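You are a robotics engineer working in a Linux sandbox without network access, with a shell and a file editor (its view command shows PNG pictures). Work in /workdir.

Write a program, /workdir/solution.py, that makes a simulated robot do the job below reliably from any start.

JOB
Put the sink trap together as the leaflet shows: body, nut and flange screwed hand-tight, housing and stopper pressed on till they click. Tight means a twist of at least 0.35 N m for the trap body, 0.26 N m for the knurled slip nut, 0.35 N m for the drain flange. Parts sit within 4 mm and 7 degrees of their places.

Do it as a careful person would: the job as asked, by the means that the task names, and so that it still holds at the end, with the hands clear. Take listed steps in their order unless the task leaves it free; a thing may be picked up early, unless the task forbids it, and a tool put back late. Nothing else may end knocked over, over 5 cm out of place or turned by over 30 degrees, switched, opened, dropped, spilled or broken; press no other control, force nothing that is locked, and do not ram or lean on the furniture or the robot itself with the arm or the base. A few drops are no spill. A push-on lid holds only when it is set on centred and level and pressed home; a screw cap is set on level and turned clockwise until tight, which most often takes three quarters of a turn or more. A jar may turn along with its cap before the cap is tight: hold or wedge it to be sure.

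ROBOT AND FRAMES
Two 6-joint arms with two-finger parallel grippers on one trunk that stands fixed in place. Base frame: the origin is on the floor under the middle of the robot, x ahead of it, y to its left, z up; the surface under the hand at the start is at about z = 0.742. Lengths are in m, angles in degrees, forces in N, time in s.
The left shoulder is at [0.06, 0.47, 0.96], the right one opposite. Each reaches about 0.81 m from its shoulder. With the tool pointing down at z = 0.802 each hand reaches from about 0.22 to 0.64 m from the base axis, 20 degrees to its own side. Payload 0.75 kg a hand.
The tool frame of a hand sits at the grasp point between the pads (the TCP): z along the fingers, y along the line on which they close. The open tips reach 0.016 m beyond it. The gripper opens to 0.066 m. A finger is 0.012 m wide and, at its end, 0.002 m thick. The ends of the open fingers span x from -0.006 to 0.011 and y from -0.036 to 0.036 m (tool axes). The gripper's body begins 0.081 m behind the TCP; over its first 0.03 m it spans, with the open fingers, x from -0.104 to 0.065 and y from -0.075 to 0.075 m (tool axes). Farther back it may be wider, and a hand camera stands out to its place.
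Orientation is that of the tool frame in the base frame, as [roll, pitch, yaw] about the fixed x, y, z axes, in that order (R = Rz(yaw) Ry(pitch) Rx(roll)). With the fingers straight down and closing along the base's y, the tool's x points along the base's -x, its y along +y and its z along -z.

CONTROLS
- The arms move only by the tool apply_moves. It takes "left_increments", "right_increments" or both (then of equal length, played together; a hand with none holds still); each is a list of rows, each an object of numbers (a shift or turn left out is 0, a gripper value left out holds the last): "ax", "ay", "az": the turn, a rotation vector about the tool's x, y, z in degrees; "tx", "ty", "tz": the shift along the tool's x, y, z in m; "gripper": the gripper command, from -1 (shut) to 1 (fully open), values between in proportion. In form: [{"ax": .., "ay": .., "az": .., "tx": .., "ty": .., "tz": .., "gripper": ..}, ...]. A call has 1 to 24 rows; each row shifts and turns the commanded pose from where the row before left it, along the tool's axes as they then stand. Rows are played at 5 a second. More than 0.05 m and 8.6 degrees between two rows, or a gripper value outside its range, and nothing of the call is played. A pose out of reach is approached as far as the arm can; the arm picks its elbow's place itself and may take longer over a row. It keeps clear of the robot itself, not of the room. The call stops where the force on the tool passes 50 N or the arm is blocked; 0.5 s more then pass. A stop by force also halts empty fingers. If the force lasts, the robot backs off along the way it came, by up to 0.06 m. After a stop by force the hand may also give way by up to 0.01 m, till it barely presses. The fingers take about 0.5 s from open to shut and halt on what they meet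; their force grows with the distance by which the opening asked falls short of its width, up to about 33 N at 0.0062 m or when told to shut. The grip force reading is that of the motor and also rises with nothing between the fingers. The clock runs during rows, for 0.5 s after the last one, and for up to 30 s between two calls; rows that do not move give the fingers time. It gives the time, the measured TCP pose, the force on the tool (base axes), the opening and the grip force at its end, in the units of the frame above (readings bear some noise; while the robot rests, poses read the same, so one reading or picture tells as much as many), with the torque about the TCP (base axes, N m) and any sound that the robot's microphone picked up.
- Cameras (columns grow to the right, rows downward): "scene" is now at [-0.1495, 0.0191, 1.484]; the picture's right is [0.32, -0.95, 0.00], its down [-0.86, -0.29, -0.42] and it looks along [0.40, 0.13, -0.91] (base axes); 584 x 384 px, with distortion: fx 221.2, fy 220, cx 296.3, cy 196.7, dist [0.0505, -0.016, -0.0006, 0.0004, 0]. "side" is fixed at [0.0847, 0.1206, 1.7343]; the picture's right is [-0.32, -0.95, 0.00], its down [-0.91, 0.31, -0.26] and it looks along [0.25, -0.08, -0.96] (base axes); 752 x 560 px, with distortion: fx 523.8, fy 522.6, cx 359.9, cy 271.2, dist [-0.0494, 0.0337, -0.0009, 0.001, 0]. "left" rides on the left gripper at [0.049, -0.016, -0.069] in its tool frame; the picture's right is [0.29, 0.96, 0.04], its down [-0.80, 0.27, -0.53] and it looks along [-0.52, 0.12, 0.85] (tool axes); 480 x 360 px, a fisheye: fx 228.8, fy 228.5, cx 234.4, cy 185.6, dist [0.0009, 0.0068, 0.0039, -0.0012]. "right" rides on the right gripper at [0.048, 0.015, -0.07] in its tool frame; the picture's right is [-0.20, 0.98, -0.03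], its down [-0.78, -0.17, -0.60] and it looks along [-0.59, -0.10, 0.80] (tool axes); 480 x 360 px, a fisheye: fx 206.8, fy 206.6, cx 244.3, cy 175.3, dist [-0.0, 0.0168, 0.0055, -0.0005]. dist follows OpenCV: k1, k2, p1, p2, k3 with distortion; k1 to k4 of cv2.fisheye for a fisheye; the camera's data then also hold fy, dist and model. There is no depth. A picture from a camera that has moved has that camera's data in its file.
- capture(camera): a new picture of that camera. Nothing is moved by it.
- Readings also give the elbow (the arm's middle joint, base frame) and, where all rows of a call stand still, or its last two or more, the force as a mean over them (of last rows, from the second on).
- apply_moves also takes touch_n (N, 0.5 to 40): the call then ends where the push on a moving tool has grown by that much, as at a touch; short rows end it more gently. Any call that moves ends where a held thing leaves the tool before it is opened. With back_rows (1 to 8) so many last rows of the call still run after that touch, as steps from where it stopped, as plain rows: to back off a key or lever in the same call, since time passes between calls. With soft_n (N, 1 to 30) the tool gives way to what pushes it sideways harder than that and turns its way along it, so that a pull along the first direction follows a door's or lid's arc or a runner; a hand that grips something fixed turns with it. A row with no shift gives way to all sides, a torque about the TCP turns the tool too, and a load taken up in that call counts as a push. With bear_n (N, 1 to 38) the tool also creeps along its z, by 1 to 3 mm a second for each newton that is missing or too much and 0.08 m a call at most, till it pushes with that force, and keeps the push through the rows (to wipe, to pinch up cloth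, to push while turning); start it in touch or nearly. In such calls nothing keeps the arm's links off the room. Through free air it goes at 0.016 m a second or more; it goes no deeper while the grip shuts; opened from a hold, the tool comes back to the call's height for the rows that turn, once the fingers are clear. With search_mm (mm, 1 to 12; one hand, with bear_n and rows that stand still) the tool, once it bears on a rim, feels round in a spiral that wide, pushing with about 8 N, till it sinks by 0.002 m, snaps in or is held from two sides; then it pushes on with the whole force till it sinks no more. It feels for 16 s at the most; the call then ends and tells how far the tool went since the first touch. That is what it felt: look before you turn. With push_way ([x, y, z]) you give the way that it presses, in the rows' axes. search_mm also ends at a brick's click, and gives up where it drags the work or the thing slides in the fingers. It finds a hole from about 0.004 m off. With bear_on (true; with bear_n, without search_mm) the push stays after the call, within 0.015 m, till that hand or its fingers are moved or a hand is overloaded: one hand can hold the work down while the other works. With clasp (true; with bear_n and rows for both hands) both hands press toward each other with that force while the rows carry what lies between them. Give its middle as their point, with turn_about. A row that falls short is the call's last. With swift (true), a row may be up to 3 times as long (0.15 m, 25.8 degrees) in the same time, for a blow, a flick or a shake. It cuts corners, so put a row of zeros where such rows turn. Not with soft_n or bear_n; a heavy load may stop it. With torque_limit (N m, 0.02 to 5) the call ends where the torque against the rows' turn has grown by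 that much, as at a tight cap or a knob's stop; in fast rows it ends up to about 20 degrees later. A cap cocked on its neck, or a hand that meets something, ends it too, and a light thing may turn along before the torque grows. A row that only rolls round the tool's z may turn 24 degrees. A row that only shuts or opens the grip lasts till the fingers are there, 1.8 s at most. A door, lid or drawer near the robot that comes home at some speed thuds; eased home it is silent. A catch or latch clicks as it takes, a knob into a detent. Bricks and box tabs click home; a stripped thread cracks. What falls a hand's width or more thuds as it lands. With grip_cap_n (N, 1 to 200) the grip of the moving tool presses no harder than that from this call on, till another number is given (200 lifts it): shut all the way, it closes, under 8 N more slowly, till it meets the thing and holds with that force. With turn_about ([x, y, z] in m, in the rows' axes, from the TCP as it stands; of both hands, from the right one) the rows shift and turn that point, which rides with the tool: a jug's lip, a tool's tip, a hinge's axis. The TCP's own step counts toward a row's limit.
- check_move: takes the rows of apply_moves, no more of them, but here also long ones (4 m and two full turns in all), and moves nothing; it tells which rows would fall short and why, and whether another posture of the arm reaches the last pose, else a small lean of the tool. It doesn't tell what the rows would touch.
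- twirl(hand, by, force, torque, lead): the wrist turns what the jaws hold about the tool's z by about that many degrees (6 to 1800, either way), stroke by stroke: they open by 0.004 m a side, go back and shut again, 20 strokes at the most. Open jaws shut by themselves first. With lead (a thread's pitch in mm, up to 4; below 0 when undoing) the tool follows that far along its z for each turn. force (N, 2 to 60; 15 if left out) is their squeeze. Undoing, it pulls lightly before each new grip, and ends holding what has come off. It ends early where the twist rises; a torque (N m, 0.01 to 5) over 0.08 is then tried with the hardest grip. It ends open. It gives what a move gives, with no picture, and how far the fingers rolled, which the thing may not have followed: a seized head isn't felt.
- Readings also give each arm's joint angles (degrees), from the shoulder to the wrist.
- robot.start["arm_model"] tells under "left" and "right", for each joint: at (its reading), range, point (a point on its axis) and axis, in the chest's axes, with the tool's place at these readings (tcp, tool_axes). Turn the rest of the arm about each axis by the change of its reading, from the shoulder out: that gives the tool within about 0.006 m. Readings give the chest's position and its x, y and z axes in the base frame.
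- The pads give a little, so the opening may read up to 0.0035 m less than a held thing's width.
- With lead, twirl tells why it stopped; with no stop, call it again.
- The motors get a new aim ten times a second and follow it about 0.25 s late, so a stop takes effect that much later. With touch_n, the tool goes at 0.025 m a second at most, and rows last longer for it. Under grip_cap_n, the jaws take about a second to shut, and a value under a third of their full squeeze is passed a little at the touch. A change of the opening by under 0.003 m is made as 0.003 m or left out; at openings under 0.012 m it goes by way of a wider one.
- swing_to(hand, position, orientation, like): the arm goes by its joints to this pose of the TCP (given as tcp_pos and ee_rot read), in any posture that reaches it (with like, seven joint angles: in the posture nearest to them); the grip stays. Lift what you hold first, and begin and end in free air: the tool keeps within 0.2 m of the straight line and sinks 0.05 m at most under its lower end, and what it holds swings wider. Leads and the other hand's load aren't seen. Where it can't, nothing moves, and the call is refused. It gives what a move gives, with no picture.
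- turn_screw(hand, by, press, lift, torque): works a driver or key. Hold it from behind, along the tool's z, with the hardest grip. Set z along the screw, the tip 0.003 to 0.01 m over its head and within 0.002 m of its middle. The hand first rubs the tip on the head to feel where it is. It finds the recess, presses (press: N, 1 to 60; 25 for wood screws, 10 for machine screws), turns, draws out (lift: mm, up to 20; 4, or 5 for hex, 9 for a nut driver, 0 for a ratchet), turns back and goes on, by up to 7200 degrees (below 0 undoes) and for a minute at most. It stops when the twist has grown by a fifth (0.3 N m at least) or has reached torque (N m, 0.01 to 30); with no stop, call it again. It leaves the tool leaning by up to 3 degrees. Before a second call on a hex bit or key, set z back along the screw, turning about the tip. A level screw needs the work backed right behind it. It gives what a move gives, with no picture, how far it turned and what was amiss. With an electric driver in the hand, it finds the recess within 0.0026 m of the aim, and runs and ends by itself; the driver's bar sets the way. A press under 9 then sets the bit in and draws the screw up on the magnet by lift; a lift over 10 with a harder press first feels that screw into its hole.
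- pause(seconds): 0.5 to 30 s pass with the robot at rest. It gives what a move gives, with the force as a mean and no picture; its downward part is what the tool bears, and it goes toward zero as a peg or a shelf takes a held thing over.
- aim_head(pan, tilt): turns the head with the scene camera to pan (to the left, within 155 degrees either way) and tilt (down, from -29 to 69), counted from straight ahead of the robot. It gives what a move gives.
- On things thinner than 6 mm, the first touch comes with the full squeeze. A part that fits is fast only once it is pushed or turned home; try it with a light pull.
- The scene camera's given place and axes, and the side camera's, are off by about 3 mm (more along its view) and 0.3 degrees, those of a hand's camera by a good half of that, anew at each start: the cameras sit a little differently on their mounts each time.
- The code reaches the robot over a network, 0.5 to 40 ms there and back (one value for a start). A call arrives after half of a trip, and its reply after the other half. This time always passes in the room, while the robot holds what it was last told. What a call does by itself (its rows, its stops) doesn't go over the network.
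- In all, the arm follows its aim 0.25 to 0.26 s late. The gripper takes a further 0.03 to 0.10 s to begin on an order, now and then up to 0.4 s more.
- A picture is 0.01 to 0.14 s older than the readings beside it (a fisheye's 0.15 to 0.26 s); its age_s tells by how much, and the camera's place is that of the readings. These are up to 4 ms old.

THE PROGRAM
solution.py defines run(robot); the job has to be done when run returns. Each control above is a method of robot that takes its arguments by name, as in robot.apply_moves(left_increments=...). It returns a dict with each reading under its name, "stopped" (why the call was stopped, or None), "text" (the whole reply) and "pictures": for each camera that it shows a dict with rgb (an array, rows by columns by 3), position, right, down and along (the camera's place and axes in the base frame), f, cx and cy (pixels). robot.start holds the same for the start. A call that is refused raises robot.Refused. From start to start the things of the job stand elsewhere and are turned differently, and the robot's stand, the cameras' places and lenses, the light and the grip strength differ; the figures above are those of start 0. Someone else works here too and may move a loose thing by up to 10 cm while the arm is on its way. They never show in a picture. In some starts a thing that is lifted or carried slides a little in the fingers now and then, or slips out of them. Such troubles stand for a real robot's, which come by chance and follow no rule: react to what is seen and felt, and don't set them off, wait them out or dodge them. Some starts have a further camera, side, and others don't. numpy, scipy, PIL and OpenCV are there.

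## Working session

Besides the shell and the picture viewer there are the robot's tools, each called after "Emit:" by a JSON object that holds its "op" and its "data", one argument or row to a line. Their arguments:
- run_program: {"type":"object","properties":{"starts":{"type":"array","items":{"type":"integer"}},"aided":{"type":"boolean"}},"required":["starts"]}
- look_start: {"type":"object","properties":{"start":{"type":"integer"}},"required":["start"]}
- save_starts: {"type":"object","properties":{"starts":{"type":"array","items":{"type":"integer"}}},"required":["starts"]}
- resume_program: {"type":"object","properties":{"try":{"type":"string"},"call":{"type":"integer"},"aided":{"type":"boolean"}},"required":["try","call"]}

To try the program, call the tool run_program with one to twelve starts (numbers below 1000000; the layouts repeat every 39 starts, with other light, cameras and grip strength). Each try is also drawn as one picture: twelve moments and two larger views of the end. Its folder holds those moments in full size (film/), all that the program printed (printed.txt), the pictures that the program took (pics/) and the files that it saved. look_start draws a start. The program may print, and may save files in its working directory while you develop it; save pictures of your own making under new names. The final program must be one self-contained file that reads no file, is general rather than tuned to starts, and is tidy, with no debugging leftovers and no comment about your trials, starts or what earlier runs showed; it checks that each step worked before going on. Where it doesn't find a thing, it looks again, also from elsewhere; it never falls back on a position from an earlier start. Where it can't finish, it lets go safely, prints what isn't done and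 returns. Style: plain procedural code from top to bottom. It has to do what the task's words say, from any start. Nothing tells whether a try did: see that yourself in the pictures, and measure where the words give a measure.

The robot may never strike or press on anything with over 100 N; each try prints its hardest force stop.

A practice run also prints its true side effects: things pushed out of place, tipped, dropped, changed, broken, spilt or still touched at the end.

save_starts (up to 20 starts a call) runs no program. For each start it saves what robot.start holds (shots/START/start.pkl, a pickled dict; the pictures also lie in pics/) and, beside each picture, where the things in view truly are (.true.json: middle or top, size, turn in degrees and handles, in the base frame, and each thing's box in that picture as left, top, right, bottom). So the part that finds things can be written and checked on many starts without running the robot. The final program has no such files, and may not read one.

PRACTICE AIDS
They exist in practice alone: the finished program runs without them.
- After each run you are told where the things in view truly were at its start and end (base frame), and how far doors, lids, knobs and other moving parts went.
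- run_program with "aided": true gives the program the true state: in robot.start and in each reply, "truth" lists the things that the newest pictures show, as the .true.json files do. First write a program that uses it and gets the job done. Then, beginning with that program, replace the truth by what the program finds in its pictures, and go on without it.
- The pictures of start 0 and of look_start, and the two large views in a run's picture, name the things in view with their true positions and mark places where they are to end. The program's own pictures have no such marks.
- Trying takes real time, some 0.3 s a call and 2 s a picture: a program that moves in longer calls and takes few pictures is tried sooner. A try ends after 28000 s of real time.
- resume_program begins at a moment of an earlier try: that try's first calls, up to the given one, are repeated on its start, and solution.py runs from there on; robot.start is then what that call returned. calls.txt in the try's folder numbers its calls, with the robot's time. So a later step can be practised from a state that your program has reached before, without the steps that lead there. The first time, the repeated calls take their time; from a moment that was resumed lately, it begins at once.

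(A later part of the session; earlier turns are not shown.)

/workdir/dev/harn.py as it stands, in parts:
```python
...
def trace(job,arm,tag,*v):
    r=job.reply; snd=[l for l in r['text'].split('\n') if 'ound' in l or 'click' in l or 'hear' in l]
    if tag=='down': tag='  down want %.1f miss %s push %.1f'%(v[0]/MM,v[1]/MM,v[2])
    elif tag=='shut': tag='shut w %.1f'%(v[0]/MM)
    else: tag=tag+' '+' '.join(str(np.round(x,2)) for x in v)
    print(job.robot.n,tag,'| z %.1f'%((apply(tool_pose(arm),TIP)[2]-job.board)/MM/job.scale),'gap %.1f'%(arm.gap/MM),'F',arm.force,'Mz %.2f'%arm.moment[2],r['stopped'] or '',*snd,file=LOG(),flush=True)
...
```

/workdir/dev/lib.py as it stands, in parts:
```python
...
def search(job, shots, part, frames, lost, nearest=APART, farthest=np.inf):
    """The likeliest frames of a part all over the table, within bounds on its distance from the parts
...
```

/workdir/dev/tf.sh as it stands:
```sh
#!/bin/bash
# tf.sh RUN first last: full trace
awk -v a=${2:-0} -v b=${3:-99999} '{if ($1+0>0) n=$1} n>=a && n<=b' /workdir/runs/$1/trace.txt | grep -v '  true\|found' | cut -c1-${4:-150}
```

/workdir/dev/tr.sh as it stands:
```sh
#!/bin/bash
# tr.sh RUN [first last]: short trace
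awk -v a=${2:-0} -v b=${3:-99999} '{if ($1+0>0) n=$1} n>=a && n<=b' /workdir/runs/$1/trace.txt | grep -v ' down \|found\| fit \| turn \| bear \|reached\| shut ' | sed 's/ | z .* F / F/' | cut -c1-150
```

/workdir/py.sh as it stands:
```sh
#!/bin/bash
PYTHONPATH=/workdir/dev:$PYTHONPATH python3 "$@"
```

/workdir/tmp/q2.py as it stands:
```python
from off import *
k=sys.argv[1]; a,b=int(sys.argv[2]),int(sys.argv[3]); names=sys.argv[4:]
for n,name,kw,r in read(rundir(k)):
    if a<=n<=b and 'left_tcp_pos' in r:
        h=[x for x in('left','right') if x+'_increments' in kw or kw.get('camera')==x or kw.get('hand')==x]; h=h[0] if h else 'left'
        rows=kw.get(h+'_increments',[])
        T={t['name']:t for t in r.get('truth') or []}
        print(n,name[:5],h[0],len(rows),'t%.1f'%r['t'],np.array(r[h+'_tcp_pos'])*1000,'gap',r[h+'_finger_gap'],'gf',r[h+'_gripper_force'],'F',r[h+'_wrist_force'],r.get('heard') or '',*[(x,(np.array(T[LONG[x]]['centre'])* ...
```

Emit:
{"op": "run_program", "data": {
  "starts": [44,45,47,48],
  "aided": true
}}

```text
start 44: the program ran to its end; ended at 1102 s after 721 calls; force stops 0; side effects: none; picture: runs/063_start44/film.png
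truly, at the start (base frame, m): trap cup middle [0.473, -0.094, 0.761], turned -72.0 degrees; hair strainer middle [0.36, -0.012, 0.763], turned -67.0 degrees; black gasket middle [0.399, 0.25, 0.745], turned -98.0 degrees; inlet pipe middle [0.563, 0.1, 0.772], turned 41.0 degrees; blue slip washer middle [0.389, 0.168, 0.746], turned -112.0 degrees; red basin seal middle [0.386, 0.094, 0.747], turned 92.0 degrees; trap body middle [0.46, -0.261, 0.763], turned 32.0 degrees; knurled slip nut middle [0.265, -0.219, 0.743], turned -146.0 degrees; brass drain housing middle [0.54, -0.257, 0.755], turned 100.0 degrees; drain flange middle [0.334, -0.208, 0.746], turned -24.0 degrees; pop-up stopper middle [0.483, -0.393, 0.743], turned 84.0 degrees; plumbing board middle [0.435, -0.032, 0.737], turned -96.0 degrees; sink trap leaflet middle [0.748, -0.153, 0.863], turned -105.0 degrees; coral towel middle [0.564, -0.584, 0.752], its own corners [[0.536, -0.467, 0.736], [0.486, -0.57, 0.737], [0.453, -0.687, 0.738], [0.565, -0.49, 0.773]], 29% lying open
truly, at the end (base frame, m): trap cup middle [0.473, -0.094, 0.761], turned -72.0 degrees; hair strainer middle [0.36, -0.012, 0.763], turned -67.0 degrees; black gasket middle [0.399, 0.25, 0.745], turned -98.0 degrees; inlet pipe middle [0.563, 0.1, 0.772], turned 41.0 degrees; blue slip washer middle [0.389, 0.168, 0.746], turned -112.0 degrees; red basin seal middle [0.386, 0.094, 0.747], turned 92.0 degrees; trap body middle [0.467, -0.26, 0.763], turned 21.0 degrees; knurled slip nut middle [0.265, -0.219, 0.743], turned -146.0 degrees; brass drain housing middle [0.54, -0.257, 0.755], turned 100.0 degrees; drain flange middle [0.368, -0.151, 0.746], turned 34.0 degrees; pop-up stopper middle [0.407, -0.222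, 0.752], turned 65.0 degrees; plumbing board middle [0.435, -0.032, 0.737], turned -96.0 degrees; sink trap leaflet middle [0.748, -0.153, 0.863], turned -105.0 degrees; coral towel middle [0.564, -0.584, 0.752], its own corners [[0.536, -0.467, 0.736], [0.486, -0.57, 0.737], [0.453, -0.687, 0.738], [0.565, -0.49, 0.773]], 29% lying open
off [ 2.96 -1.31 -1.25] worst 1.6 scale 0.964 checkpoint 88
DROPPED flange [ 0.37 -0.17  0.75] 180 checkpoint 136
  -> True [ 0.37 -0.15  0.75] 0 344
DROPPED stopper [ 0.42 -0.23  0.75] 173 checkpoint 376
stopper: the fingers didn't get round the stopper
   at call 602
stopper: the fingers didn't get round the stopper
   at call 667
  -> False [ 0.40 -0.23  0.75] 52 669
housing: no hand can take the housing to its place
   at call 669
DROPPED housing [ 0.54 -0.26  0.76] 0 checkpoint 678
  -> True [ 0.54 -0.26  0.76] 0 721

start 45: the program ran to its end; ended at 1178 s after 693 calls; force stops 0; side effects: trap stopper on the floor; picture: runs/063_start45/film.png
truly, at the start (base frame, m): trap cup middle [0.478, 0.03, 0.78], turned 74.0 degrees; hair strainer middle [0.361, 0.115, 0.782], turned 56.0 degrees; black gasket middle [0.421, 0.276, 0.764], turned -110.0 degrees; inlet pipe middle [0.383, -0.044, 0.791], turned -99.0 degrees; blue slip washer middle [0.42, 0.196, 0.766], turned 104.0 degrees; red basin seal middle [0.429, 0.114, 0.766], turned 109.0 degrees; trap body middle [0.604, -0.106, 0.782], turned -165.0 degrees; knurled slip nut middle [0.626, 0.07, 0.764], turned -98.0 degrees; brass drain housing middle [0.368, 0.034, 0.774], turned 138.0 degrees; drain flange middle [0.367, -0.168, 0.765], turned -171.0 degrees; pop-up stopper middle [0.416, -0.381, 0.762], turned 32.0 degrees; plumbing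 board middle [0.492, 0.001, 0.756], turned -89.0 degrees
truly, at the end (base frame, m): trap cup middle [0.426, 0.0, 0.78], turned 71.0 degrees; hair strainer middle [0.361, 0.115, 0.782], turned 56.0 degrees; black gasket middle [0.421, 0.276, 0.764], turned -110.0 degrees; inlet pipe middle [0.383, -0.044, 0.791], turned -99.0 degrees; blue slip washer middle [0.42, 0.196, 0.766], turned 104.0 degrees; red basin seal middle [0.429, 0.114, 0.766], turned 109.0 degrees; trap body middle [0.604, -0.106, 0.782], turned -165.0 degrees; knurled slip nut middle [0.626, 0.071, 0.764], turned -98.0 degrees; brass drain housing middle [0.377, 0.036, 0.774], turned -63.0 degrees; drain flange middle [0.391, -0.184, 0.765], turned -152.0 degrees; pop-up stopper middle [-0.549, -1.455, 0.026], turned 141.0 degrees; plumbing board middle [0.492, 0.001, 0.756], turned -89.0 degrees; coral towel middle [0.674, -0.529, 0.771], its own corners [[0.633, -0.416, 0.755], [0.595, -0.524, 0.756], [0.577, -0.644, 0.757], [0.664, -0.435, 0.792]], 29% lying open; sink trap leaflet middle [0.796, -0.032, 0.882], turned -91.0 degrees
off [-1.42  6.42 -0.86] worst 8.6 scale 0.948 checkpoint 88
DROPPED flange [ 0.37 -0.17  0.77] 180 checkpoint 121
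  -> True [ 0.39 -0.18  0.77] 0 323
stopper: the fingers didn't shut on the stopper
   at call 340
DROPPED stopper [-0.55 -1.46  0.03] 52 checkpoint 350
stopper: the stopper doesn't show where it was
   at call 395
stopper: the stopper doesn't show where it was
   at call 443
  -> False [-0.55 -1.46  0.03] 52 445
DROPPED housing [ 0.46 -0.08  0.77] 180 checkpoint 485
  -> True [ 0.38  0.04  0.77] 0 693

start 47: the program ran to its end; ended at 1808 s after 1254 calls; force stops 0; side effects: none; picture: runs/063_start47/film.png
truly, at the start (base frame, m): trap cup middle [0.364, 0.025, 0.766], turned -126.0 degrees; hair strainer middle [0.499, -0.007, 0.768], turned -85.0 degrees; black gasket middle [0.386, 0.293, 0.747], turned 72.0 degrees; inlet pipe middle [0.448, 0.115, 0.779], turned 81.0 degrees; blue slip washer middle [0.379, 0.207, 0.749], turned 104.0 degrees; red basin seal middle [0.378, 0.122, 0.75], turned 87.0 degrees; trap body middle [0.54, -0.11, 0.768], turned -159.0 degrees; knurled slip nut middle [0.3, -0.148, 0.748], turned 178.0 degrees; brass drain housing middle [0.548, -0.266, 0.759], turned 67.0 degrees; drain flange middle [0.377, -0.077, 0.75], turned 38.0 degrees; pop-up stopper middle [0.292, -0.247, 0.753], turned 22.0 degrees; plumbing board middle [0.44, -0.001, 0.739], turned -93.0 degrees
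truly, at the end (base frame, m): trap cup middle [0.58, -0.17, 0.768], turned 170.0 degrees; hair strainer middle [0.59, -0.123, 0.76], turned 165.0 degrees; black gasket middle [0.584, -0.154, 0.767], turned -10.0 degrees; inlet pipe middle [0.448, 0.115, 0.779], turned 81.0 degrees; blue slip washer middle [0.379, 0.207, 0.749], turned 104.0 degrees; red basin seal middle [0.378, 0.122, 0.75], turned 87.0 degrees; trap body middle [0.6, -0.125, 0.762], turned -5.0 degrees; knurled slip nut middle [0.3, -0.148, 0.748], turned 178.0 degrees; brass drain housing middle [0.548, -0.266, 0.759], turned 67.0 degrees; drain flange middle [0.377, -0.077, 0.75], turned 38.0 degrees; pop-up stopper middle [0.292, -0.247, 0.753], turned 22.0 degrees; coral towel middle [0.6, -0.545, 0.754], its own corners [[0.566, -0.43, 0.738], [0.522, -0.535, 0.739], [0.495, -0.653, 0.74], [0.596, -0.451, 0.775]], 29% lying open
off [-4.47  3.61  0.71] worst 5.8 scale 1.085 checkpoint 88
cup done at 152 s checkpoint 128
CAUGHT strainer False strainer done at 242 s checkpoint 217
gasket done at 338 s checkpoint 310
CAUGHT body True body: the right arm was stopped: stopped in row 1 (left hand): the held thing left the tool; the commanded pose is now the measured one
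   at call 824
body: the pictures don't show the trap standing
   at call 912
body: the pictures don't show the trap standing
   at call 995
body: the pictures don't show the trap standing
   at call 1078
body: the pictures don't show the trap standing
   at call 1161
body: the pictures don't show the trap standing
   at call 1245
Not done: body, pipe, washer, nut, housing, seal, flange, stopper.

start 48: the program ran to its end; ended at 2247 s after 1854 calls; force stops 0; side effects: none; picture: runs/063_start48/film.png
truly, at the start (base frame, m): trap cup middle [0.458, -0.023, 0.768], turned 16.0 degrees; hair strainer middle [0.44, 0.189, 0.77], turned -45.0 degrees; black gasket middle [0.384, 0.301, 0.751], turned -93.0 degrees; inlet pipe middle [0.44, 0.081, 0.78], turned -139.0 degrees; blue slip washer middle [0.38, 0.212, 0.752], turned 78.0 degrees; red basin seal middle [0.378, 0.134, 0.753], turned -93.0 degrees; trap body middle [0.537, 0.034, 0.77], turned 153.0 degrees; knurled slip nut middle [0.298, -0.08, 0.751], turned 124.0 degrees; brass drain housing middle [0.563, -0.235, 0.762], turned 77.0 degrees; drain flange middle [0.359, -0.185, 0.752], turned -81.0 degrees; pop-up stopper middle [0.273, -0.206, 0.75], turned 30.0 degrees; plumbing board middle [0.438, 0.016, 0.743], turned -93.0 degrees
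truly, at the end (base frame, m): trap cup middle [0.391, -0.089, 0.768], turned -11.0 degrees; hair strainer middle [0.391, -0.088, 0.779], turned 3.0 degrees; black gasket middle [0.392, -0.09, 0.784], turned 76.0 degrees; inlet pipe middle [0.391, -0.09, 0.849], turned 13.0 degrees; blue slip washer middle [0.391, -0.09, 0.846], turned 71.0 degrees; red basin seal middle [0.391, -0.09, 0.91], turned -81.0 degrees; trap body middle [0.388, -0.099, 0.814], turned 160.0 degrees; knurled slip nut middle [0.391, -0.089, 0.844], turned -20.0 degrees; brass drain housing middle [0.391, -0.09, 0.893], turned 105.0 degrees; drain flange middle [0.391, -0.09, 0.91], turned -120.0 degrees; pop-up stopper middle [0.391, -0.09, 0.919], turned -107.0 degrees; coral towel middle [0.608, -0.514, 0.757], its own corners [[0.571, -0.4, 0.742], [0.529, -0.507, 0.742], [0.505, -0.625, 0.743], [0.602, -0.42, 0.778]], 29% lying open
off [ 4.62  0.55  4.21] worst 3.0 scale 1.029 checkpoint 88
cup done at 154 s checkpoint 127
strainer: the strainer doesn't show where it was
   at call 133
CAUGHT strainer False strainer done at 366 s checkpoint 271
gasket done at 483 s checkpoint 359
CAUGHT body True body done at 823 s checkpoint 647
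pipe: the right arm was stopped: stopped in row 7 (right hand): the held thing left the tool; the commanded pose is now the measured one
   at call 673
CAUGHT pipe False pipe done at 1034 s checkpoint 808
washer done at 1144 s checkpoint 890
nut: the right arm was stopped: stopped in row 5 (right hand): the held thing left the tool; the commanded pose is now the measured one
   at call 914
CAUGHT nut False nut done at 1620 s checkpoint 1289
CAUGHT housing False housing done at 1735 s checkpoint 1397
seal done at 1826 s checkpoint 1473
CAUGHT flange False flange done at 2124 s checkpoint 1748
CAUGHT stopper False stopper done at 2232 s checkpoint 1846
The trap is put together.
```

```bash
cd /workdir && grep -h "trap shows" runs/063_start4[78]/trace.txt | cut -c1-40; dev/tr.sh 063_start47 310 830 | head -20; dev/tf.sh 063_start47 310 830 130 | grep -v ' down \| bear ' | awk '!/turn/ || NR%6==0' | head -120
```

```text
182 trap shows 0.52 | z 110.1 gap 12.4 F
372 trap shows 0.06 | z 107.9 gap 40.4 F
233 trap shows 0.58 | z 114.0 gap 11.6 F
408 trap shows 0.0 | z 113.3 gap 39.6 F 
775 trap shows 0.42 | z 166.6 gap 31.2 F
1014 trap shows 0.37 | z 162.0 gap 49.0 
1339 trap shows 0.38 | z 174.3 gap 54.4 
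1515 trap shows 0.51 | z 200.2 gap 56.6 
1798 trap shows 0.41 | z 205.3 gap 46.8 
310 ring seen 1.5 2.06 -104.04 F[ 0.10  0.10 -2.90] Mz 0.01 
  true strainer [ 0.92 -1.84  8.49] yaw -93.0 tilt 0 @ 310
  true gasket [ 0.00 -0.92 40.17] yaw 59.0 tilt 0 @ 310
310 ===== take body right 20.0 38.59 59.42 0.85 F[ 2.30  0.40  0.10] Mz -0.01 
368 rests 0.45 F[-2.50 -3.60  3.40] Mz -0.01 
372 trap shows 0.06 F[-3.70 -6.60 -4.80] Mz -0.01 
824 TROUBLE the right arm was stopped: stopped in row 1 (left hand): the held thing left the tool; the commanded pose is now the measured one ['add_pa
  true cup [ 387.00   46.00  810.80] yaw 123.0 tilt 22 @ 825
  true strainer [-5.53  0.92  6.65] yaw -176.0 tilt 22 @ 825
  true gasket [-5.53  1.84 38.33] yaw -65.0 tilt 22 @ 825
  true body [-17.31   3.22  43.17] yaw -103.0 tilt 22 @ 825
  true pipe [ 56.23  63.61 -66.81] yaw 81.0 tilt 0 @ 825
  true washer [ -7.37 148.42 -59.97] yaw 104.0 tilt 0 @ 825
  true nut [ -80.20 -178.84  -66.89] yaw 178.0 tilt 0 @ 825
  true housing [ 148.42 -287.62  -67.25] yaw 67.0 tilt 0 @ 825
  true seal [ -8.30  70.06 -59.55] yaw 87.0 tilt 0 @ 825
  true flange [  -9.22 -113.39  -66.55] yaw 38.0 tilt 0 @ 825
  true stopper [ -87.58 -270.11  -64.88] yaw 22.0 tilt 0 @ 825
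310 fit cup x1  score 0.45 moved [-0.26  0.05  0.08] tilt [ 0.00  0.00] z 0.3 | err [-0.74 -0.70  0.99] ttilt 0 yaw -128.0
310 fit cup x1  score 0.44 moved [ 0.01  0.01  0.07] tilt [ 0.00  0.00] z 0.4 | err [-0.73 -0.69  1.06] ttilt 0 yaw -128.0
310 ring seen 1.5 2.06 -104.04 | z 94.1 gap 65.0 F [ 0.10  0.10 -2.90] Mz 0.01 
310 ===== take body right 20.0 38.59 59.42 0.85 | z 308.1 gap 66.0 F [ 2.30  0.40  0.10] Mz -0.01 
316 fit body x1  score 0.40 moved [ 1.16  0.77 -2.52] tilt [-0.00  0.00] z -1.3 | err [ 1.45  3.47 -0.58] ttilt 0 yaw -159.0
333 shut w 43.4 | z 45.7 gap 40.4 F [ 0.96  0.70  3.20] Mz 0.00 
335 fit body x1 held score 0.43 moved [ 0.12  0.45  1.20] tilt [ 0.02  0.40] z 18.2 | err [ 1.43  3.32  0.60] ttilt 0 yaw -159.0
335 fit body x1 held score 0.43 moved [ 0.17  0.43  1.21] tilt [-0.05  0.42] z 18.2 | err [ 1.45  3.31  0.61] ttilt 0 yaw -159.0
339 fit body x1 held score 0.40 moved [ 0.23 -0.16 -0.26] tilt [-4.87 -7.50] z 63.8 | err [-1.30  0.23 -1.43] ttilt 11 yaw -138.0
339 fit body x1 held score 0.40 moved [ 0.22 -0.17 -0.26] tilt [-4.87 -7.50] z 63.8 | err [-1.31  0.22 -1.43] ttilt 11 yaw -138.0
339 fit cup x1  score 0.45 moved [-0.12  0.87 -1.60] tilt [ 0.00  0.00] z -1.1 | err [-0.86  0.18 -0.53] ttilt 0 yaw -128.0
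339 fit cup x1  score 0.45 moved [-0.01 -0.08  0.02] tilt [ 0.00  0.00] z -1.1 | err [-0.87  0.10 -0.52] ttilt 0 yaw -128.0
364 fit body x1 held score 0.39 moved [-0.32 -0.18  0.19] tilt [ 0.10 -0.37] z 54.2 | err [-1.09  0.58 -1.34] ttilt 1 yaw -138.0
364 fit body x1 held score 0.40 moved [-0.43 -0.13  0.26] tilt [ 0.20 -0.57] z 54.3 | err [-1.14  0.52 -1.27] ttilt 1 yaw -138.0
368 rests 0.45 | z 94.4 gap 40.4 F [-2.50 -3.60  3.40] Mz -0.01 
372 trap shows 0.06 | z 107.9 gap 40.4 F [-3.70 -6.60 -4.80] Mz -0.01 
407 fit body x1  score 0.22 moved [ 7.36  8.31 -0.03] tilt [ 0.00  0.00] z 49.5 | err [ 1.54 -9.22 -0.41] ttilt 0 yaw -164.0
407 fit body x1  score 0.40 moved [ 0.02 -0.65  0.09] tilt [-0.00  0.00] z 49.7 | err [-2.20 -0.18 -0.29] ttilt 0 yaw -164.0
407 fit body x1  score 0.41 moved [-0.08 -0.03  0.69] tilt [-0.00 -0.00] z 50.3 | err [-2.28 -0.22  0.39] ttilt 0 yaw -164.0
422 reached 95.33 | z 96.2 gap 56.9 F [ 0.50 -0.70  1.50] Mz -0.01 
423 shut w 43.4 | z 96.3 gap 41.5 F [ 0.14  0.40  3.03] Mz -0.01 
427 turn 135.0 -20.13 0.26 0.02 [ 362.58   54.30] | z 93.5 gap 41.1 F [-1.00  1.40 12.90] Mz 0.02 
440 fit body x1  score 0.44 moved [-1.63  0.43 -0.01] tilt [ 0.00  0.00] z 48.6 | err [-1.14  0.04  0.51] ttilt 0 yaw -108.0
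440 fit body x1  score 0.44 moved [-0.01 -0.00 -0.07] tilt [-0.00  0.00] z 48.5 | err [-1.14  0.03  0.44] ttilt 0 yaw -108.0
454 reached 93.54 | z 94.0 gap 57.4 F [-0.70  1.60  1.60] Mz 0.02 
455 shut w 43.4 | z 93.8 gap 41.7 F [-1.95  3.42  0.77] Mz -0.01 
460 turn 490.41 24.51 0.46 -0.01 [ 362.92   54.48] | z 91.6 gap 41.7 F [-0.30  0.00 14.10] Mz 0.09 
472 fit body x1  score 0.42 moved [-0.13  0.39  0.04] tilt [ 0.00 -0.00] z 46.8 | err [-1.12  0.23  0.61] ttilt 0 yaw -57.0
472 fit body x1  score 0.42 moved [ 0.00  0.04  0.30] tilt [ 0.00 -0.00] z 47.1 | err [-1.12  0.27  0.91] ttilt 0 yaw -57.0
487 reached 92.09 | z 93.0 gap 57.8 F [-0.20 -0.20  2.00] Mz -0.04 
488 shut w 43.4 | z 91.5 gap 41.3 F [-0.20  0.39  1.55] Mz 0.00 
494 turn 845.89 68.4 1.73 -0.01 [ 366.66   58.32] | z 89.9 gap 40.6 F [ 2.00 -0.40 15.40] Mz 0.25 
505 fit body x1  score 0.43 moved [ 0.78 -0.91  0.09] tilt [-0.00  0.00] z 45.4 | err [-1.35 -0.01  0.13] ttilt 0 yaw -10.0
505 fit body x1  score 0.44 moved [-0.01 -0.00  0.47] tilt [-0.00  0.00] z 45.9 | err [-1.35 -0.01  0.60] ttilt 0 yaw -10.0
528 reached 90.8 | z 89.8 gap 57.6 F [ 0.80 -1.20  2.50] Mz 0.00 
529 shut w 43.4 | z 90.2 gap 40.9 F [-0.85  0.70  2.83] Mz 0.01 
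536 turn 1202.09 114.28 0.58 0.05 [ 370.26   58.30] | z 89.8 gap 40.4 F [-2.20  2.10 13.40] Mz 0.06 
546 fit body x1  score 0.38 moved [ 1.03  0.19  0.10] tilt [ 0.00  0.00] z 44.2 | err [-1.41  0.49 -1.17] ttilt 0 yaw 48.0
546 fit body x1  score 0.39 moved [-0.16  0.10  1.48] tilt [ 0.00 -0.00] z 45.6 | err [-1.57  0.59  0.31] ttilt 0 yaw 48.0
571 reached 66.94 | z 68.0 gap 66.0 F [-1.80  1.20  1.20] Mz 0.00 
572 shut w 58.6 | z 67.8 gap 58.0 F [-2.19  2.44  2.40] Mz 0.04 
577 fit cup x1  score 0.46 moved [ 3.16  1.59  1.03] tilt [ 0.99 -0.91] z 96.4 | err [ 1.22  2.60  3.22] ttilt 0 yaw 136.0
577 fit cup x1  score 0.45 moved [ 0.50 -0.16 -0.04] tilt [-0.00 -0.00] z 96.3 | err [ 1.23  2.89  3.18] ttilt 0 yaw 136.0
592 shut w 58.6 | z 113.3 gap 55.9 F [-1.77 -1.89  2.17] Mz 0.09 
597 turn 1266.81 9.85 1.09 -0.15 [ 372.38   61.59] | z 165.1 gap 58.0 F [ -0.70  -0.40 -11.50] Mz 0.12 
603 turn 1286.81 30.38 0.56 -0.06 [ 373.04   62.85] | z 167.1 gap 58.0 F [ -2.00   2.10 -12.30] Mz 0.07 
609 turn 1322.81 66.47 0.47 -0.02 [ 374.24   62.28] | z 167.3 gap 58.0 F [ 2.80 -3.20 -8.60] Mz 0.04 
615 turn 1358.81 102.19 0.75 -0.03 [ 373.94   62.26] | z 167.2 gap 58.0 F [ -0.10   0.20 -10.80] Mz 0.06 
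621 turn 1394.81 138.58 0.36 -0.05 [ 374.35   61.57] | z 167.1 gap 58.0 F [ 3.20 -2.80 -8.30] Mz 0.02 
644 fit body x1  score 0.41 moved [-2.76  0.45 -0.17] tilt [ 0.00  0.00] z 45.4 | err [-1.36 -0.41  1.14] ttilt 0 yaw -122.0
644 fit body x1  score 0.43 moved [-0.03  0.07 -1.05] tilt [ 0.00  0.00] z 44.5 | err [-1.39 -0.33  0.09] ttilt 0 yaw -122.0
669 reached 65.98 | z 65.6 gap 66.0 F [-1.40  1.40  1.90] Mz -0.03 
670 shut w 58.6 | z 64.8 gap 57.3 F [-1.87  3.21  1.27] Mz 0.03 
675 fit cup x1  score 0.32 moved [ 5.10  1.40  0.58] tilt [ 0.69 -1.07] z 98.4 | err [ 1.01  3.00  2.43] ttilt 1 yaw 133.0
675 fit cup x1  score 0.32 moved [ 0.30  0.20  0.58] tilt [ 0.69 -1.07] z 98.4 | err [ 1.01  3.00  2.43] ttilt 1 yaw 133.0
675 fit cup x1  score 0.40 moved [ 0.87 -0.04 -0.00] tilt [-0.00  0.00] z 98.4 | err [ 1.54  3.49  2.44] ttilt 1 yaw 133.0
689 shut w 58.6 | z 115.1 gap 56.3 F [-1.33 -2.86  2.22] Mz 0.05 
691 turn 1418.81 -21.86 0.13 0.0 [ 367.47   60.86] | z 163.1 gap 56.9 F [ 0.30 -1.40 -8.40] Mz -0.01 
697 turn 1454.81 13.89 0.37 -0.07 [ 369.42   61.99] | z 163.8 gap 56.9 F [ -0.50   0.30 -10.70] Mz 0.02 
703 turn 1490.81 50.0 0.26 -0.04 [ 370.71   62.09] | z 164.6 gap 56.9 F [ 1.50 -1.40 -6.80] Mz 0.03 
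709 turn 1526.81 85.5 0.76 -0.05 [ 371.13   61.12] | z 164.7 gap 56.9 F [ 7.00 -7.30 -5.10] Mz 0.02 
715 turn 1562.81 121.87 0.4 -0.05 [ 369.16   61.29] | z 164.5 gap 56.7 F [ 1.30 -2.00 -8.80] Mz 0.04 
721 turn 1598.81 157.96 0.3 -0.04 [ 368.47   60.52] | z 164.8 gap 56.5 F [ 3.40 -3.40 -8.30] Mz 0.09 
742 fit body x1  score 0.42 moved [-2.05  0.43 -0.08] tilt [ 0.00 -0.00] z 44.4 | err [-1.77  0.62  1.01] ttilt 0 yaw 48.0
742 fit body x1  score 0.42 moved [ 0.09 -0.09 -0.68] tilt [ 0.00 -0.00] z 43.8 | err [-1.68  0.53  0.33] ttilt 0 yaw 48.0
768 reached 65.35 | z 64.9 gap 66.0 F [ 1.40 -0.10  0.80] Mz -0.03 
769 shut w 58.6 | z 65.0 gap 57.9 F [-0.84  0.51  8.27] Mz 0.01 
774 fit cup x1  score 0.30 moved [ 4.84 -1.19 -0.13] tilt [ 0.98 -0.80] z 107.0 | err [ 0.16  2.19  1.74] ttilt 2 yaw 130.0
774 fit cup x1  score 0.31 moved [ 0.05  0.01 -0.14] tilt [ 0.98 -0.80] z 107.0 | err [ 0.17  2.19  1.74] ttilt 2 yaw 130.0
774 fit cup x1  score 0.31 moved [ 1.51 -0.04  0.06] tilt [-0.00  0.00] z 107.1 | err [ 1.20  2.55  1.80] ttilt 2 yaw 130.0
788 shut w 58.6 | z 123.3 gap 56.4 F [-1.85 -2.44  2.25] Mz 0.09 
793 turn 1622.81 10.51 0.18 -0.03 [ 367.39   63.95] | z 174.5 gap 57.1 F [ 2.40 -1.90 -8.50] Mz 0.07 
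799 turn 1658.81 46.29 0.41 -0.06 [ 370.08   64.15] | z 176.3 gap 57.1 F [ 3.90 -4.00 -9.00] Mz 0.07 
805 turn 1694.81 82.22 0.47 0.03 [ 370.97   63.49] | z 176.1 gap 57.1 F [ 5.50 -4.20 -3.90] Mz 0.04 
811 turn 1730.81 118.51 0.18 -0.02 [ 369.50   62.77] | z 176.2 gap 57.1 F [ 1.10 -2.50 -9.90] Mz 0.01 
817 turn 1746.81 134.4 0.29 -0.12 [ 371.24   63.29] | z 177.9 gap 54.1 F [ 4.40 -3.80 -5.20] Mz 0.07 
824 TROUBLE the right arm was stopped: stopped in row 1 (left hand): the held thing left the tool; the commanded pose is now the m
```

```bash
cd /workdir && dev/tf.sh 063_start47 806 823 130; ./py.sh tmp/q2.py 63_47 768 770 cup body | cut -c1-200;  ./py.sh tmp/q2.py 63_47 786 830 cup body | awk 'NR<4||NR%3==0||NR>26' | cut -c1-200
```

```text
806 turn 1700.81 88.32 0.37 -0.08 [ 370.56   63.47] | z 176.1 gap 57.1 F [ 3.00 -2.30 -8.90] Mz 0.02 
807 turn 1706.81 94.37 0.32 -0.05 [ 369.77   63.57] | z 176.2 gap 57.1 F [ 1.40 -1.00 -9.40] Mz 0.02 
808 turn 1712.81 100.21 0.48 -0.1 [ 369.37   63.57] | z 176.2 gap 57.1 F [  1.90  -2.20 -10.00] Mz 0.01 
809 turn 1718.81 106.41 0.29 -0.06 [ 369.58   63.18] | z 176.2 gap 57.1 F [ 4.40 -5.60 -9.00] Mz 0.06 
810 turn 1724.81 112.21 0.48 -0.05 [ 369.78   62.88] | z 176.2 gap 57.1 F [ 5.10 -5.80 -7.20] Mz 0.03 
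811 turn 1730.81 118.51 0.18 -0.02 [ 369.50   62.77] | z 176.2 gap 57.1 F [ 1.10 -2.50 -9.90] Mz 0.01 
812 turn 1736.81 122.72 1.98 -0.24 [ 369.40   62.67] | z 176.2 gap 57.1 F [ 3.90 -4.70 -6.20] Mz 0.27 
813 turn 1738.81 123.97 2.72 -0.33 [ 369.40   62.57] | z 176.2 gap 57.0 F [ 2.40 -2.80 -8.10] Mz 0.43 
814 turn 1740.81 125.37 3.32 -0.42 [ 369.41   62.56] | z 176.3 gap 57.1 F [ 1.90 -3.60 -7.10] Mz 0.51 
815 turn 1742.81 127.12 3.58 -0.47 [ 369.80   62.67] | z 176.3 gap 57.1 F [ 2.30 -4.80 -7.40] Mz 0.49 
816 turn 1744.81 131.58 1.11 -0.24 [ 370.27   63.27] | z 176.8 gap 56.3 F [ 3.10 -3.60 -6.00] Mz 0.23 
817 turn 1746.81 134.4 0.29 -0.12 [ 371.24   63.29] | z 177.9 gap 54.1 F [ 4.40 -3.80 -5.20] Mz 0.07 
818 turn 1752.81 139.28 1.41 -0.21 [ 372.93   64.16] | z 179.7 gap 51.4 F [ 1.60 -1.70 -6.40] Mz 0.23 
819 turn 1754.81 140.63 2.06 -0.27 [ 374.41   63.39] | z 180.0 gap 51.0 F [ 5.80 -7.30 -3.10] Mz 0.36 
820 turn 1756.81 142.47 2.22 -0.48 [ 374.90   63.97] | z 180.3 gap 45.0 F [ 4.00 -3.50 -4.30] Mz 0.51 
821 turn 1758.81 142.77 3.93 -0.53 [ 375.10   64.19] | z 180.3 gap 44.9 F [ 3.80 -3.60 -4.20] Mz 0.66 
822 turn 1759.31 142.86 4.33 -0.54 [ 375.20   64.18] | z 180.3 gap 44.9 F [ 4.40 -4.90 -4.20] Mz 0.64 
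823 bear 0 | z 180.5 gap 42.8 F [ 3.01 -3.11 -1.86] Mz 0.33 
768 apply l 1 t830.4 [ 369.60   45.20  825.60] gap 0.066 gf 0.2 F [1.4, -0.1, 0.8]  ('cup', [375, 56, 766], 0, 133.0) ('body', [367, 63, 816], 0, 48.0)
769 apply l 1 t831.8 [ 369.40   45.00  825.70] gap 0.0579 gf 32.6 F [-0.9, 1.0, 9.7]  ('cup', [375, 56, 766], 0, 133.0) ('body', [367, 64, 816], 0, 47.0)
770 apply l 20 t836.3 [ 367.20   47.60  941.40] gap 0.0571 gf 30.9 F [1.1, -1.5, -7.5]  ('cup', [375, 56, 881], 2, 130.0) ('body', [366, 65, 930], 2, 44.0)
786 apply r 1 t850.0 [ 377.60   43.00  874.90] gap 0.066 gf 0.1 F [-2.7, -1.8, 2.3]  ('cup', [375, 56, 882], 2, 130.0) ('body', [366, 65, 931], 2, 44.0)
787 apply r 1 t850.7 [ 379.20   45.20  874.70] gap 0.066 gf 0.0 F [-2.1, -3.9, 2.4]  ('cup', [375, 56, 882], 2, 130.0) ('body', [366, 65, 931], 2, 44.0)
788 apply r 1 t852.1 [ 378.70   46.10  874.30] gap 0.0564 gf 33.3 F [-1.5, -1.2, 2.4]  ('cup', [375, 56, 882], 2, 131.0) ('body', [367, 65, 931], 2, 44.0)
791 apply l 1 t854.9 [ 367.90   48.00  943.30] gap 0.0571 gf 30.1 F [-0.2, -2.3, -8.2]  ('cup', [375, 56, 883], 2, 131.0) ('body', [369, 66, 932], 2, 32.0)
794 apply l 1 t857.0 [ 369.50   48.90  944.10] gap 0.0571 gf 30.5 F [0.5, 0.0, -10.8]  ('cup', [375, 56, 884], 2, 131.0) ('body', [372, 68, 933], 2, 15.0)
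797 apply l 1 t859.2 [ 370.50   48.90  946.40] gap 0.0571 gf 30.3 F [1.5, -1.1, -10.8]  ('cup', [375, 56, 886], 2, 132.0) ('body', [376, 68, 935], 2, -4.0)
800 apply l 1 t861.3 [ 371.80   48.70  946.40] gap 0.0571 gf 30.6 F [4.4, -5.1, -8.1]  ('cup', [375, 56, 886], 2, 132.0) ('body', [380, 67, 935], 2, -21.0)
803 apply l 1 t863.6 [ 372.00   48.70  946.20] gap 0.0571 gf 30.5 F [0.4, 0.1, -10.3]  ('cup', [374, 56, 886], 2, 132.0) ('body', [382, 66, 935], 2, -40.0)
806 apply l 1 t865.8 [ 372.00   48.10  946.20] gap 0.0571 gf 30.3 F [3.0, -2.3, -8.9]  ('cup', [374, 56, 886], 1, 132.0) ('body', [384, 63, 935], 1, -57.0)
809 apply l 1 t867.9 [ 371.00   47.80  946.30] gap 0.0571 gf 30.0 F [4.4, -5.6, -9.0]  ('cup', [372, 57, 886], 1, 132.0) ('body', [384, 60, 935], 1, -76.0)
812 apply l 1 t870.4 [ 370.80   47.30  946.40] gap 0.0571 gf 29.9 F [3.9, -4.7, -6.2]  ('cup', [372, 57, 886], 0, 132.0) ('body', [384, 57, 935], 0, -92.0)
813 apply l 1 t871.1 [ 370.80   47.20  946.40] gap 0.057 gf 30.0 F [2.4, -2.8, -8.1]  ('cup', [372, 57, 886], 1, 132.0) ('body', [384, 57, 935], 1, -93.0)
814 apply l 1 t871.8 [ 370.80   47.20  946.50] gap 0.0571 gf 30.5 F [1.9, -3.6, -7.1]  ('cup', [373, 57, 886], 1, 132.0) ('body', [384, 57, 935], 1, -95.0)
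815 apply l 1 t872.5 [ 371.20   47.30  946.50] gap 0.0571 gf 30.5 F [2.3, -4.8, -7.4]  ('cup', [372, 57, 886], 1, 132.0) ('body', [383, 57, 935], 1, -95.0)
816 apply l 1 t873.2 [ 371.70   47.90  947.00] gap 0.0563 gf 27.7 F [3.1, -3.6, -6.0]  ('cup', [370, 59, 886], 1, 132.0) ('body', [381, 58, 935], 1, -95.0)
817 apply l 1 t874.4 [ 372.70   47.90  948.20] gap 0.0541 gf 31.4 F [4.4, -3.8, -5.2]  ('cup', [368, 60, 886], 1, 133.0) ('body', [378, 59, 935], 1, -95.0)
818 apply l 1 t875.1 [ 374.40   48.80  950.20] gap 0.0514 gf 22.7 F [1.6, -1.7, -6.4]  ('cup', [365, 62, 886], 2, 133.0) ('body', [375, 62, 935], 2, -94.0)
819 apply l 1 t875.8 [ 375.90   48.00  950.60] gap 0.051 gf 31.4 F [5.8, -7.3, -3.1]  ('cup', [366, 61, 886], 2, 133.0) ('body', [376, 61, 935], 2, -94.0)
820 apply l 1 t877.1 [ 376.40   48.60  950.90] gap 0.045 gf 31.6 F [4.0, -3.5, -4.3]  ('cup', [362, 63, 885], 2, 134.0) ('body', [372, 64, 934], 2, -94.0)
821 apply l 1 t877.8 [ 376.60   48.80  950.90] gap 0.0449 gf 31.2 F [3.8, -3.6, -4.2]  ('cup', [362, 63, 885], 3, 133.0) ('body', [372, 64, 934], 3, -94.0)
822 apply l 1 t878.5 [ 376.70   48.80  950.90] gap 0.0449 gf 30.4 F [4.4, -4.9, -4.2]  ('cup', [362, 63, 885], 3, 133.0) ('body', [372, 64, 934], 3, -94.0)
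823 apply l 4 t880.3 [ 378.70   50.20  951.10] gap 0.0428 gf 31.4 F [4.8, -4.0, -1.3]  ('cup', [362, 64, 885], 3, 134.0) ('body', [372, 66, 934], 3, -94.0)
824 apply r 1 t881.5 [ 378.90   44.10  871.60] gap 0.066 gf 0.4 F [-0.3, -0.3, -3.3]  ('cup', [387, 46, 839], 22, 123.0) ('body', [379, 47, 888], 22, -103.0)
826 apply r 1 t882.2 [ 378.90   44.10  871.60] gap 0.066 gf 0.5 F [-1.1, -0.6, -3.4]  ('cup', [387, 46, 839], 22, 123.0) ('body', [379, 47, 888], 22, -103.0)
827 apply r 21 t886.9 [310.90 -69.50 875.70] gap 0.066 gf 0.6 F [1.4, 2.6, -10.6]  ('cup', [319, -67, 842], 22, 123.0) ('body', [311, -67, 891], 22, -102.0)
828 apply r 1 t887.6 [310.90 -69.50 875.70] gap 0.066 gf 0.0 F [1.5, 2.3, -10.4]  ('cup', [319, -67, 842], 22, 123.0) ('body', [311, -67, 891], 22, -102.0)
829 apply r 5 t889.2 [309.60 -70.10 897.20] gap 0.066 gf 0.0 F [0.6, 1.9, -10.3]  ('cup', [318, -68, 864], 22, 123.0) ('body', [310, -68, 913], 22, -102.0)
830 apply r 13 t892.4 [ 467.10 -137.00  898.80] gap 0.066 gf 0.2 F [2.4, 0.3, -9.1]  ('cup', [473, -141, 860], 19, 111.0) ('body', [475, -132, 909], 19, -118.0)
```

```bash
cd /workdir && dev/tf.sh 063_start45 323 340 170;  ./py.sh tmp/q2.py 63_45 327 345 stopper | cut -c1-150; dev/tf.sh 063_start44 574 602 170
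```

```text
323 ===== take stopper right 50.0 209.81 209.81 4.02 | z 124.8 gap 65.9 F [ 4.73  2.45 -0.69] Mz 0.00 
328 fit stopper x1  score 0.50 moved [ 1.48  0.53  0.47] tilt [ 0.00 -0.00] z -3.2 | err [ 10.21   1.09   1.26] ttilt 0 yaw 32.0
331   down want 2.0 miss [ 0.46 -0.18  8.92] push 1.2 | z 36.4 gap 58.9 F [-2.20 -0.50  2.00] Mz -0.04 
332   down want 2.0 miss [-0.17 -0.33  5.74] push 0.0 | z 33.0 gap 58.9 F [-3.40 -1.70  2.10] Mz 0.00 
333   down want 2.0 miss [-0.54 -0.56  3.53] push 0.0 | z 30.7 gap 58.9 F [-4.10 -1.70  1.50] Mz -0.01 
334   down want 2.0 miss [-0.52 -0.36  2.34] push 0.4 | z 29.4 gap 58.9 F [-4.40 -0.10  2.30] Mz -0.02 
335   down want 2.0 miss [-0.55 -0.48  0.03] push 0.0 | z 27.0 gap 58.9 F [-5.50 -1.70  1.60] Mz 0.00 
336   down want 2.0 miss [ 0.41  0.04  5.40] push 0.0 | z 24.6 gap 58.9 F [-5.50 -2.10  1.80] Mz 0.03 
337   down want 2.0 miss [ 0.42 -0.16  4.09] push 0.3 | z 23.2 gap 58.9 F [-4.40 -2.60  1.50] Mz 0.02 
338   down want 2.0 miss [ 1.21  0.85  1.31] push 0.0 | z 20.3 gap 58.9 F [-2.10 -1.10  2.30] Mz 0.01 
339   down want 1.3 miss [ 2.04  1.22  0.38] push 0.2 | z 19.3 gap 58.9 F [ 0.50  0.50  1.00] Mz -0.04 
340 shut w 45.0 | z 19.3 gap 0.0 F [ 0.48  0.18  1.24] Mz -0.03  heard: thud
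340 TROUBLE the fingers didn't shut on the stopper ['drop', 'take', 'shut_on']
327 apply r 11 t496.8 [ 421.60 -379.00  824.50] gap 0.0589 gf 0.0 F [-5.9, -1.8, 1.7]  ('stopper', [416, -381, 762], 0, 32.0)
329 apply r 1 t497.6 [ 421.60 -379.00  824.50] gap 0.0589 gf 0.1 F [-5.7, -1.1, 1.3]  ('stopper', [416, -381, 762], 0, 32.0)
330 apply r 4 t498.9 [ 425.00 -378.10  811.80] gap 0.0589 gf 0.1 F [-4.8, -1.8, 1.9]  ('stopper', [416, -381, 762], 0, 32.0)
331 apply r 1 t499.6 [ 425.50 -378.10  811.00] gap 0.0589 gf 0.1 F [-2.2, -0.5, 2.0]  ('stopper', [416, -381, 762], 0, 32.0)
332 apply r 1 t500.3 [ 424.90 -378.20  807.80] gap 0.0589 gf 0.1 F [-3.4, -1.7, 2.1]  ('stopper', [416, -381, 762], 0, 32.0)
333 apply r 1 t501.0 [ 424.60 -378.40  805.60] gap 0.0589 gf 0.0 F [-4.1, -1.7, 1.5]  ('stopper', [416, -381, 762], 0, 32.0)
334 apply r 1 t501.7 [ 424.60 -378.20  804.40] gap 0.0589 gf 0.1 F [-4.4, -0.1, 2.3]  ('stopper', [416, -381, 762], 0, 32.0)
335 apply r 1 t502.4 [ 424.60 -378.30  802.10] gap 0.0589 gf 0.0 F [-5.5, -1.7, 1.6]  ('stopper', [416, -381, 762], 0, 32.0)
336 apply r 1 t503.1 [ 425.60 -377.80  799.80] gap 0.0589 gf 0.0 F [-5.5, -2.1, 1.8]  ('stopper', [416, -381, 762], 0, 32.0)
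337 apply r 1 t503.8 [ 425.60 -378.00  798.50] gap 0.0589 gf 0.0 F [-4.4, -2.6, 1.5]  ('stopper', [416, -381, 762], 0, 32.0)
338 apply r 1 t504.5 [ 426.30 -377.10  795.80] gap 0.0589 gf 0.0 F [-2.1, -1.1, 2.3]  ('stopper', [416, -381, 762], 0, 32.0)
339 apply r 1 t505.2 [ 427.00 -376.80  794.90] gap 0.0589 gf 0.1 F [0.5, 0.5, 1.0]  ('stopper', [416, -381, 762], 0, 32.0)
340 apply r 1 t506.3 [ 427.10 -377.20  794.90] gap 0.0 gf 23.2 F [-0.5, 0.7, 1.4] thud ('stopper', [-20, -715, 117], 23, -142.0)
342 apply r 1 t507.2 [ 427.10 -377.20  794.90] gap 0.0119 gf 0.1 F [-1.1, -0.1, 2.1]  ('stopper', [-460, -1342, 31], 51, 166.0)
343 apply r 5 t508.7 [ 426.80 -377.70  815.60] gap 0.0119 gf 0.0 F [5.6, 2.1, -3.2]  ('stopper', [-549, -1455, 26], 52, 141.0)
344 apply r 24 t514.1 [ 449.70 -417.90  991.20] gap 0.0119 gf 0.1 F [6.2, 1.1, 1.3]  ('stopper', [-549, -1455, 26], 52, 141.0)
345 apply r 15 t517.6 [ 423.50 -444.20 1086.70] gap 0.0119 gf 0.2 F [3.1, 0.0, 0.6]  ('stopper', [-549, -1455, 26], 52, 141.0)
582 ===== take stopper right 10.0 336.55 320.41 3.74 | z 144.5 gap 66.0 F [ 3.93  2.87 -0.73] Mz -0.02 
586 fit stopper x1  score 0.40 moved [-0.01 -0.68 -0.95] tilt [ 10.05 -43.50] z 7.4 | err [-0.71  0.17 -1.07] ttilt 52 yaw 90.0
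589   down want 2.0 miss [-1.26  0.21  6.32] push 0.0 | z 51.2 gap 60.0 F [-2.80 -0.50  2.10] Mz 0.05 
590   down want 2.0 miss [-1.31 -0.51  4.41] push 0.1 | z 49.2 gap 60.0 F [-2.30 -0.20  2.00] Mz 0.07 
591   down want 2.0 miss [-0.38 -0.27  1.96] push 0.0 | z 46.7 gap 60.0 F [-2.30 -0.60  1.00] Mz 0.08 
592   down want 2.0 miss [-0.39 -0.24  0.88] push 0.4 | z 45.5 gap 60.0 F [-1.80 -0.60  2.40] Mz 0.10 
593   down want 1.2 miss [ 0.30 -0.02 -0.35] push 0.2 | z 44.3 gap 60.0 F [-2.10 -0.40  1.50] Mz 0.09 
594   down want 2.0 miss [ 0.14 -0.01 23.51] push 0.0 | z 42.1 gap 60.0 F [-3.30 -1.00  2.50] Mz 0.09 
595   down want 2.0 miss [ 0.09 -0.08 21.25] push 0.0 | z 39.8 gap 60.0 F [-2.50 -1.50  2.10] Mz 0.10 
596   down want 2.0 miss [  0.37   0.00  19.37] push 0.1 | z 37.8 gap 60.0 F [-1.80 -0.70  2.20] Mz 0.10 
597   down want 2.5 miss [  0.03   0.05  16.50] push 0.0 | z 34.8 gap 60.0 F [-2.10 -1.10  2.80] Mz 0.10 
598   down want 3.6 miss [-0.15 -0.03 13.63] push 0.4 | z 31.9 gap 60.0 F [-2.10  0.10  2.90] Mz 0.05 
599   down want 4.8 miss [ 0.24  0.05  9.05] push 0.3 | z 27.1 gap 60.0 F [-1.60 -0.90  1.90] Mz 0.09 
600   down want 3.6 miss [-0.12  0.08  5.70] push 0.3 | z 23.6 gap 60.0 F [-3.10 -0.70  2.30] Mz 0.03 
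601   down want 2.3 miss [ 0.88  0.83  4.65] push 1.5 | z 22.5 gap 59.8 F [-2.80 -0.20  5.30] Mz 0.09 
602   down want 2.0 miss [ 1.87  1.20  4.18] push 3.0 | z 22.1 gap 59.5 F [-1.90 -1.00  8.00] Mz 0.02 
602 TROUBLE the fingers didn't get round the stopper ['stand_up', 'take']
```

```bash
cd /workdir && ./py.sh tmp/q2.py 63_44 598 604 stopper body | cut -c1-190; dev/tr.sh 063_start44 376 670 | grep -v true; cat > tmp/r2.py <<'E'
import glob,re,collections
R=collections.defaultdict(lambda:collections.defaultdict(lambda:[0,[]]))
for f in sorted(glob.glob('runs/0[56]*_start*/trace.txt')):
    if int(f[5:8]) not in (55,56,57,58,59,62): continue
    name=None
    for l in open(f):
        m=re.search(r'===== take (\w+) \w+ (\S+)',l)
        if m: name,lean=m.group(1),int(float(m.group(2))); R[name][lean][0]+=1
        if 'TROUBLE' in l and ('left the tool' in l or "didn't shut" in l or "in the fingers" in l): R[name][lean][1].append(f[6:8]+'_'+f.split('start')[1].split('/')[0])
for n,v in R.items(): print(n,*['%d°:%d%s'%(l,c,' '+','.join(s) if s else '')+';' for l,(c,s) in sorted(v.items())])
E
python3 tmp/r2.py; grep -n "def finger_hulls" -A14 src/30_cam.py; ls runs/063_start44/pics | tail -3
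```

```text
598 apply r 1 t898.9 [ 411.30 -248.30  781.90] gap 0.06 gf 0.0 F [-2.1, 0.1, 2.9]  ('stopper', [397, -228, 752], 52, 90.0) ('body', [467, -260, 763], 0, 21.0)
599 apply r 1 t899.6 [ 411.80 -248.30  777.30] gap 0.06 gf 0.0 F [-1.6, -0.9, 1.9]  ('stopper', [397, -228, 752], 52, 90.0) ('body', [467, -260, 763], 0, 21.0)
600 apply r 1 t900.3 [ 411.50 -248.30  773.90] gap 0.06 gf 0.0 F [-3.1, -0.7, 2.3]  ('stopper', [397, -228, 752], 52, 90.0) ('body', [467, -260, 763], 0, 21.0)
601 apply r 1 t901.0 [ 412.50 -247.70  772.80] gap 0.0598 gf 0.1 F [-2.8, -0.2, 5.3]  ('stopper', [397, -228, 752], 52, 90.0) ('body', [467, -260, 763], 0, 21.0)
602 apply r 1 t901.7 [ 413.50 -247.40  772.30] gap 0.0595 gf 0.0 F [-1.9, -1.0, 8.0]  ('stopper', [397, -228, 752], 52, 90.0) ('body', [467, -260, 763], 0, 21.0)
604 apply r 1 t902.4 [ 415.00 -246.40  774.20] gap 0.065 gf 0.0 F [-2.1, 0.6, 10.3]  ('stopper', [397, -228, 752], 52, 90.0) ('body', [467, -260, 763], 0, 21.0)
418 ===== take stopper right 140.0 348.47 306.93 80.78 F[ 4.38  2.55 -0.64] Mz 0.00 
502 ===== take stopper right -90.0 126.31 126.6 25.72 F[ 3.82  2.72 -0.86] Mz 0.01 
582 ===== take stopper right 10.0 336.55 320.41 3.74 F[ 3.93  2.87 -0.73] Mz -0.02 
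602 TROUBLE the fingers didn't get round the stopper ['stand_up', 'take']
646 ===== take stopper right 10.0 336.51 320.41 3.91 F[ 4.22  2.85 -1.03] Mz 0.03 
667 TROUBLE the fingers didn't get round the stopper ['stand_up', 'take']
669 TROUBLE no hand can take the housing to its place ['drop', 'take']
cup 0°:11; 10°:17; 20°:5; 30°:10;
strainer 0°:10; 10°:6; 20°:7; 30°:8; 40°:8;
gasket 0°:21 58_46,62_42; 20°:4; 30°:13; 40°:4;
body 0°:5; 10°:13 58_25,58_25,58_25; 20°:3; 30°:16; 40°:7;
pipe 0°:4; 10°:16; 20°:4; 30°:6; 40°:6; 50°:2;
washer 0°:17 59_58,59_58,59_58,59_58,59_58; 10°:6; 30°:12 59_58; 40°:6; 50°:2;
nut 10°:11 62_60; 20°:17 62_60; 30°:8 62_60; 40°:5;
housing 0°:3; 10°:9; 20°:11 57_18; 30°:10 59_56,62_63; 40°:7 55_14; 50°:1;
seal 0°:2; 10°:8; 20°:6; 30°:16; 40°:3 59_43;
flange 10°:5 58_25; 20°:6; 30°:16; 40°:7; 50°:2;
stopper 0°:2; 10°:7; 20°:10 58_43; 30°:5; 40°:12 62_42; 50°:1;
771_right.png
772_scene.json
772_scene.png
```

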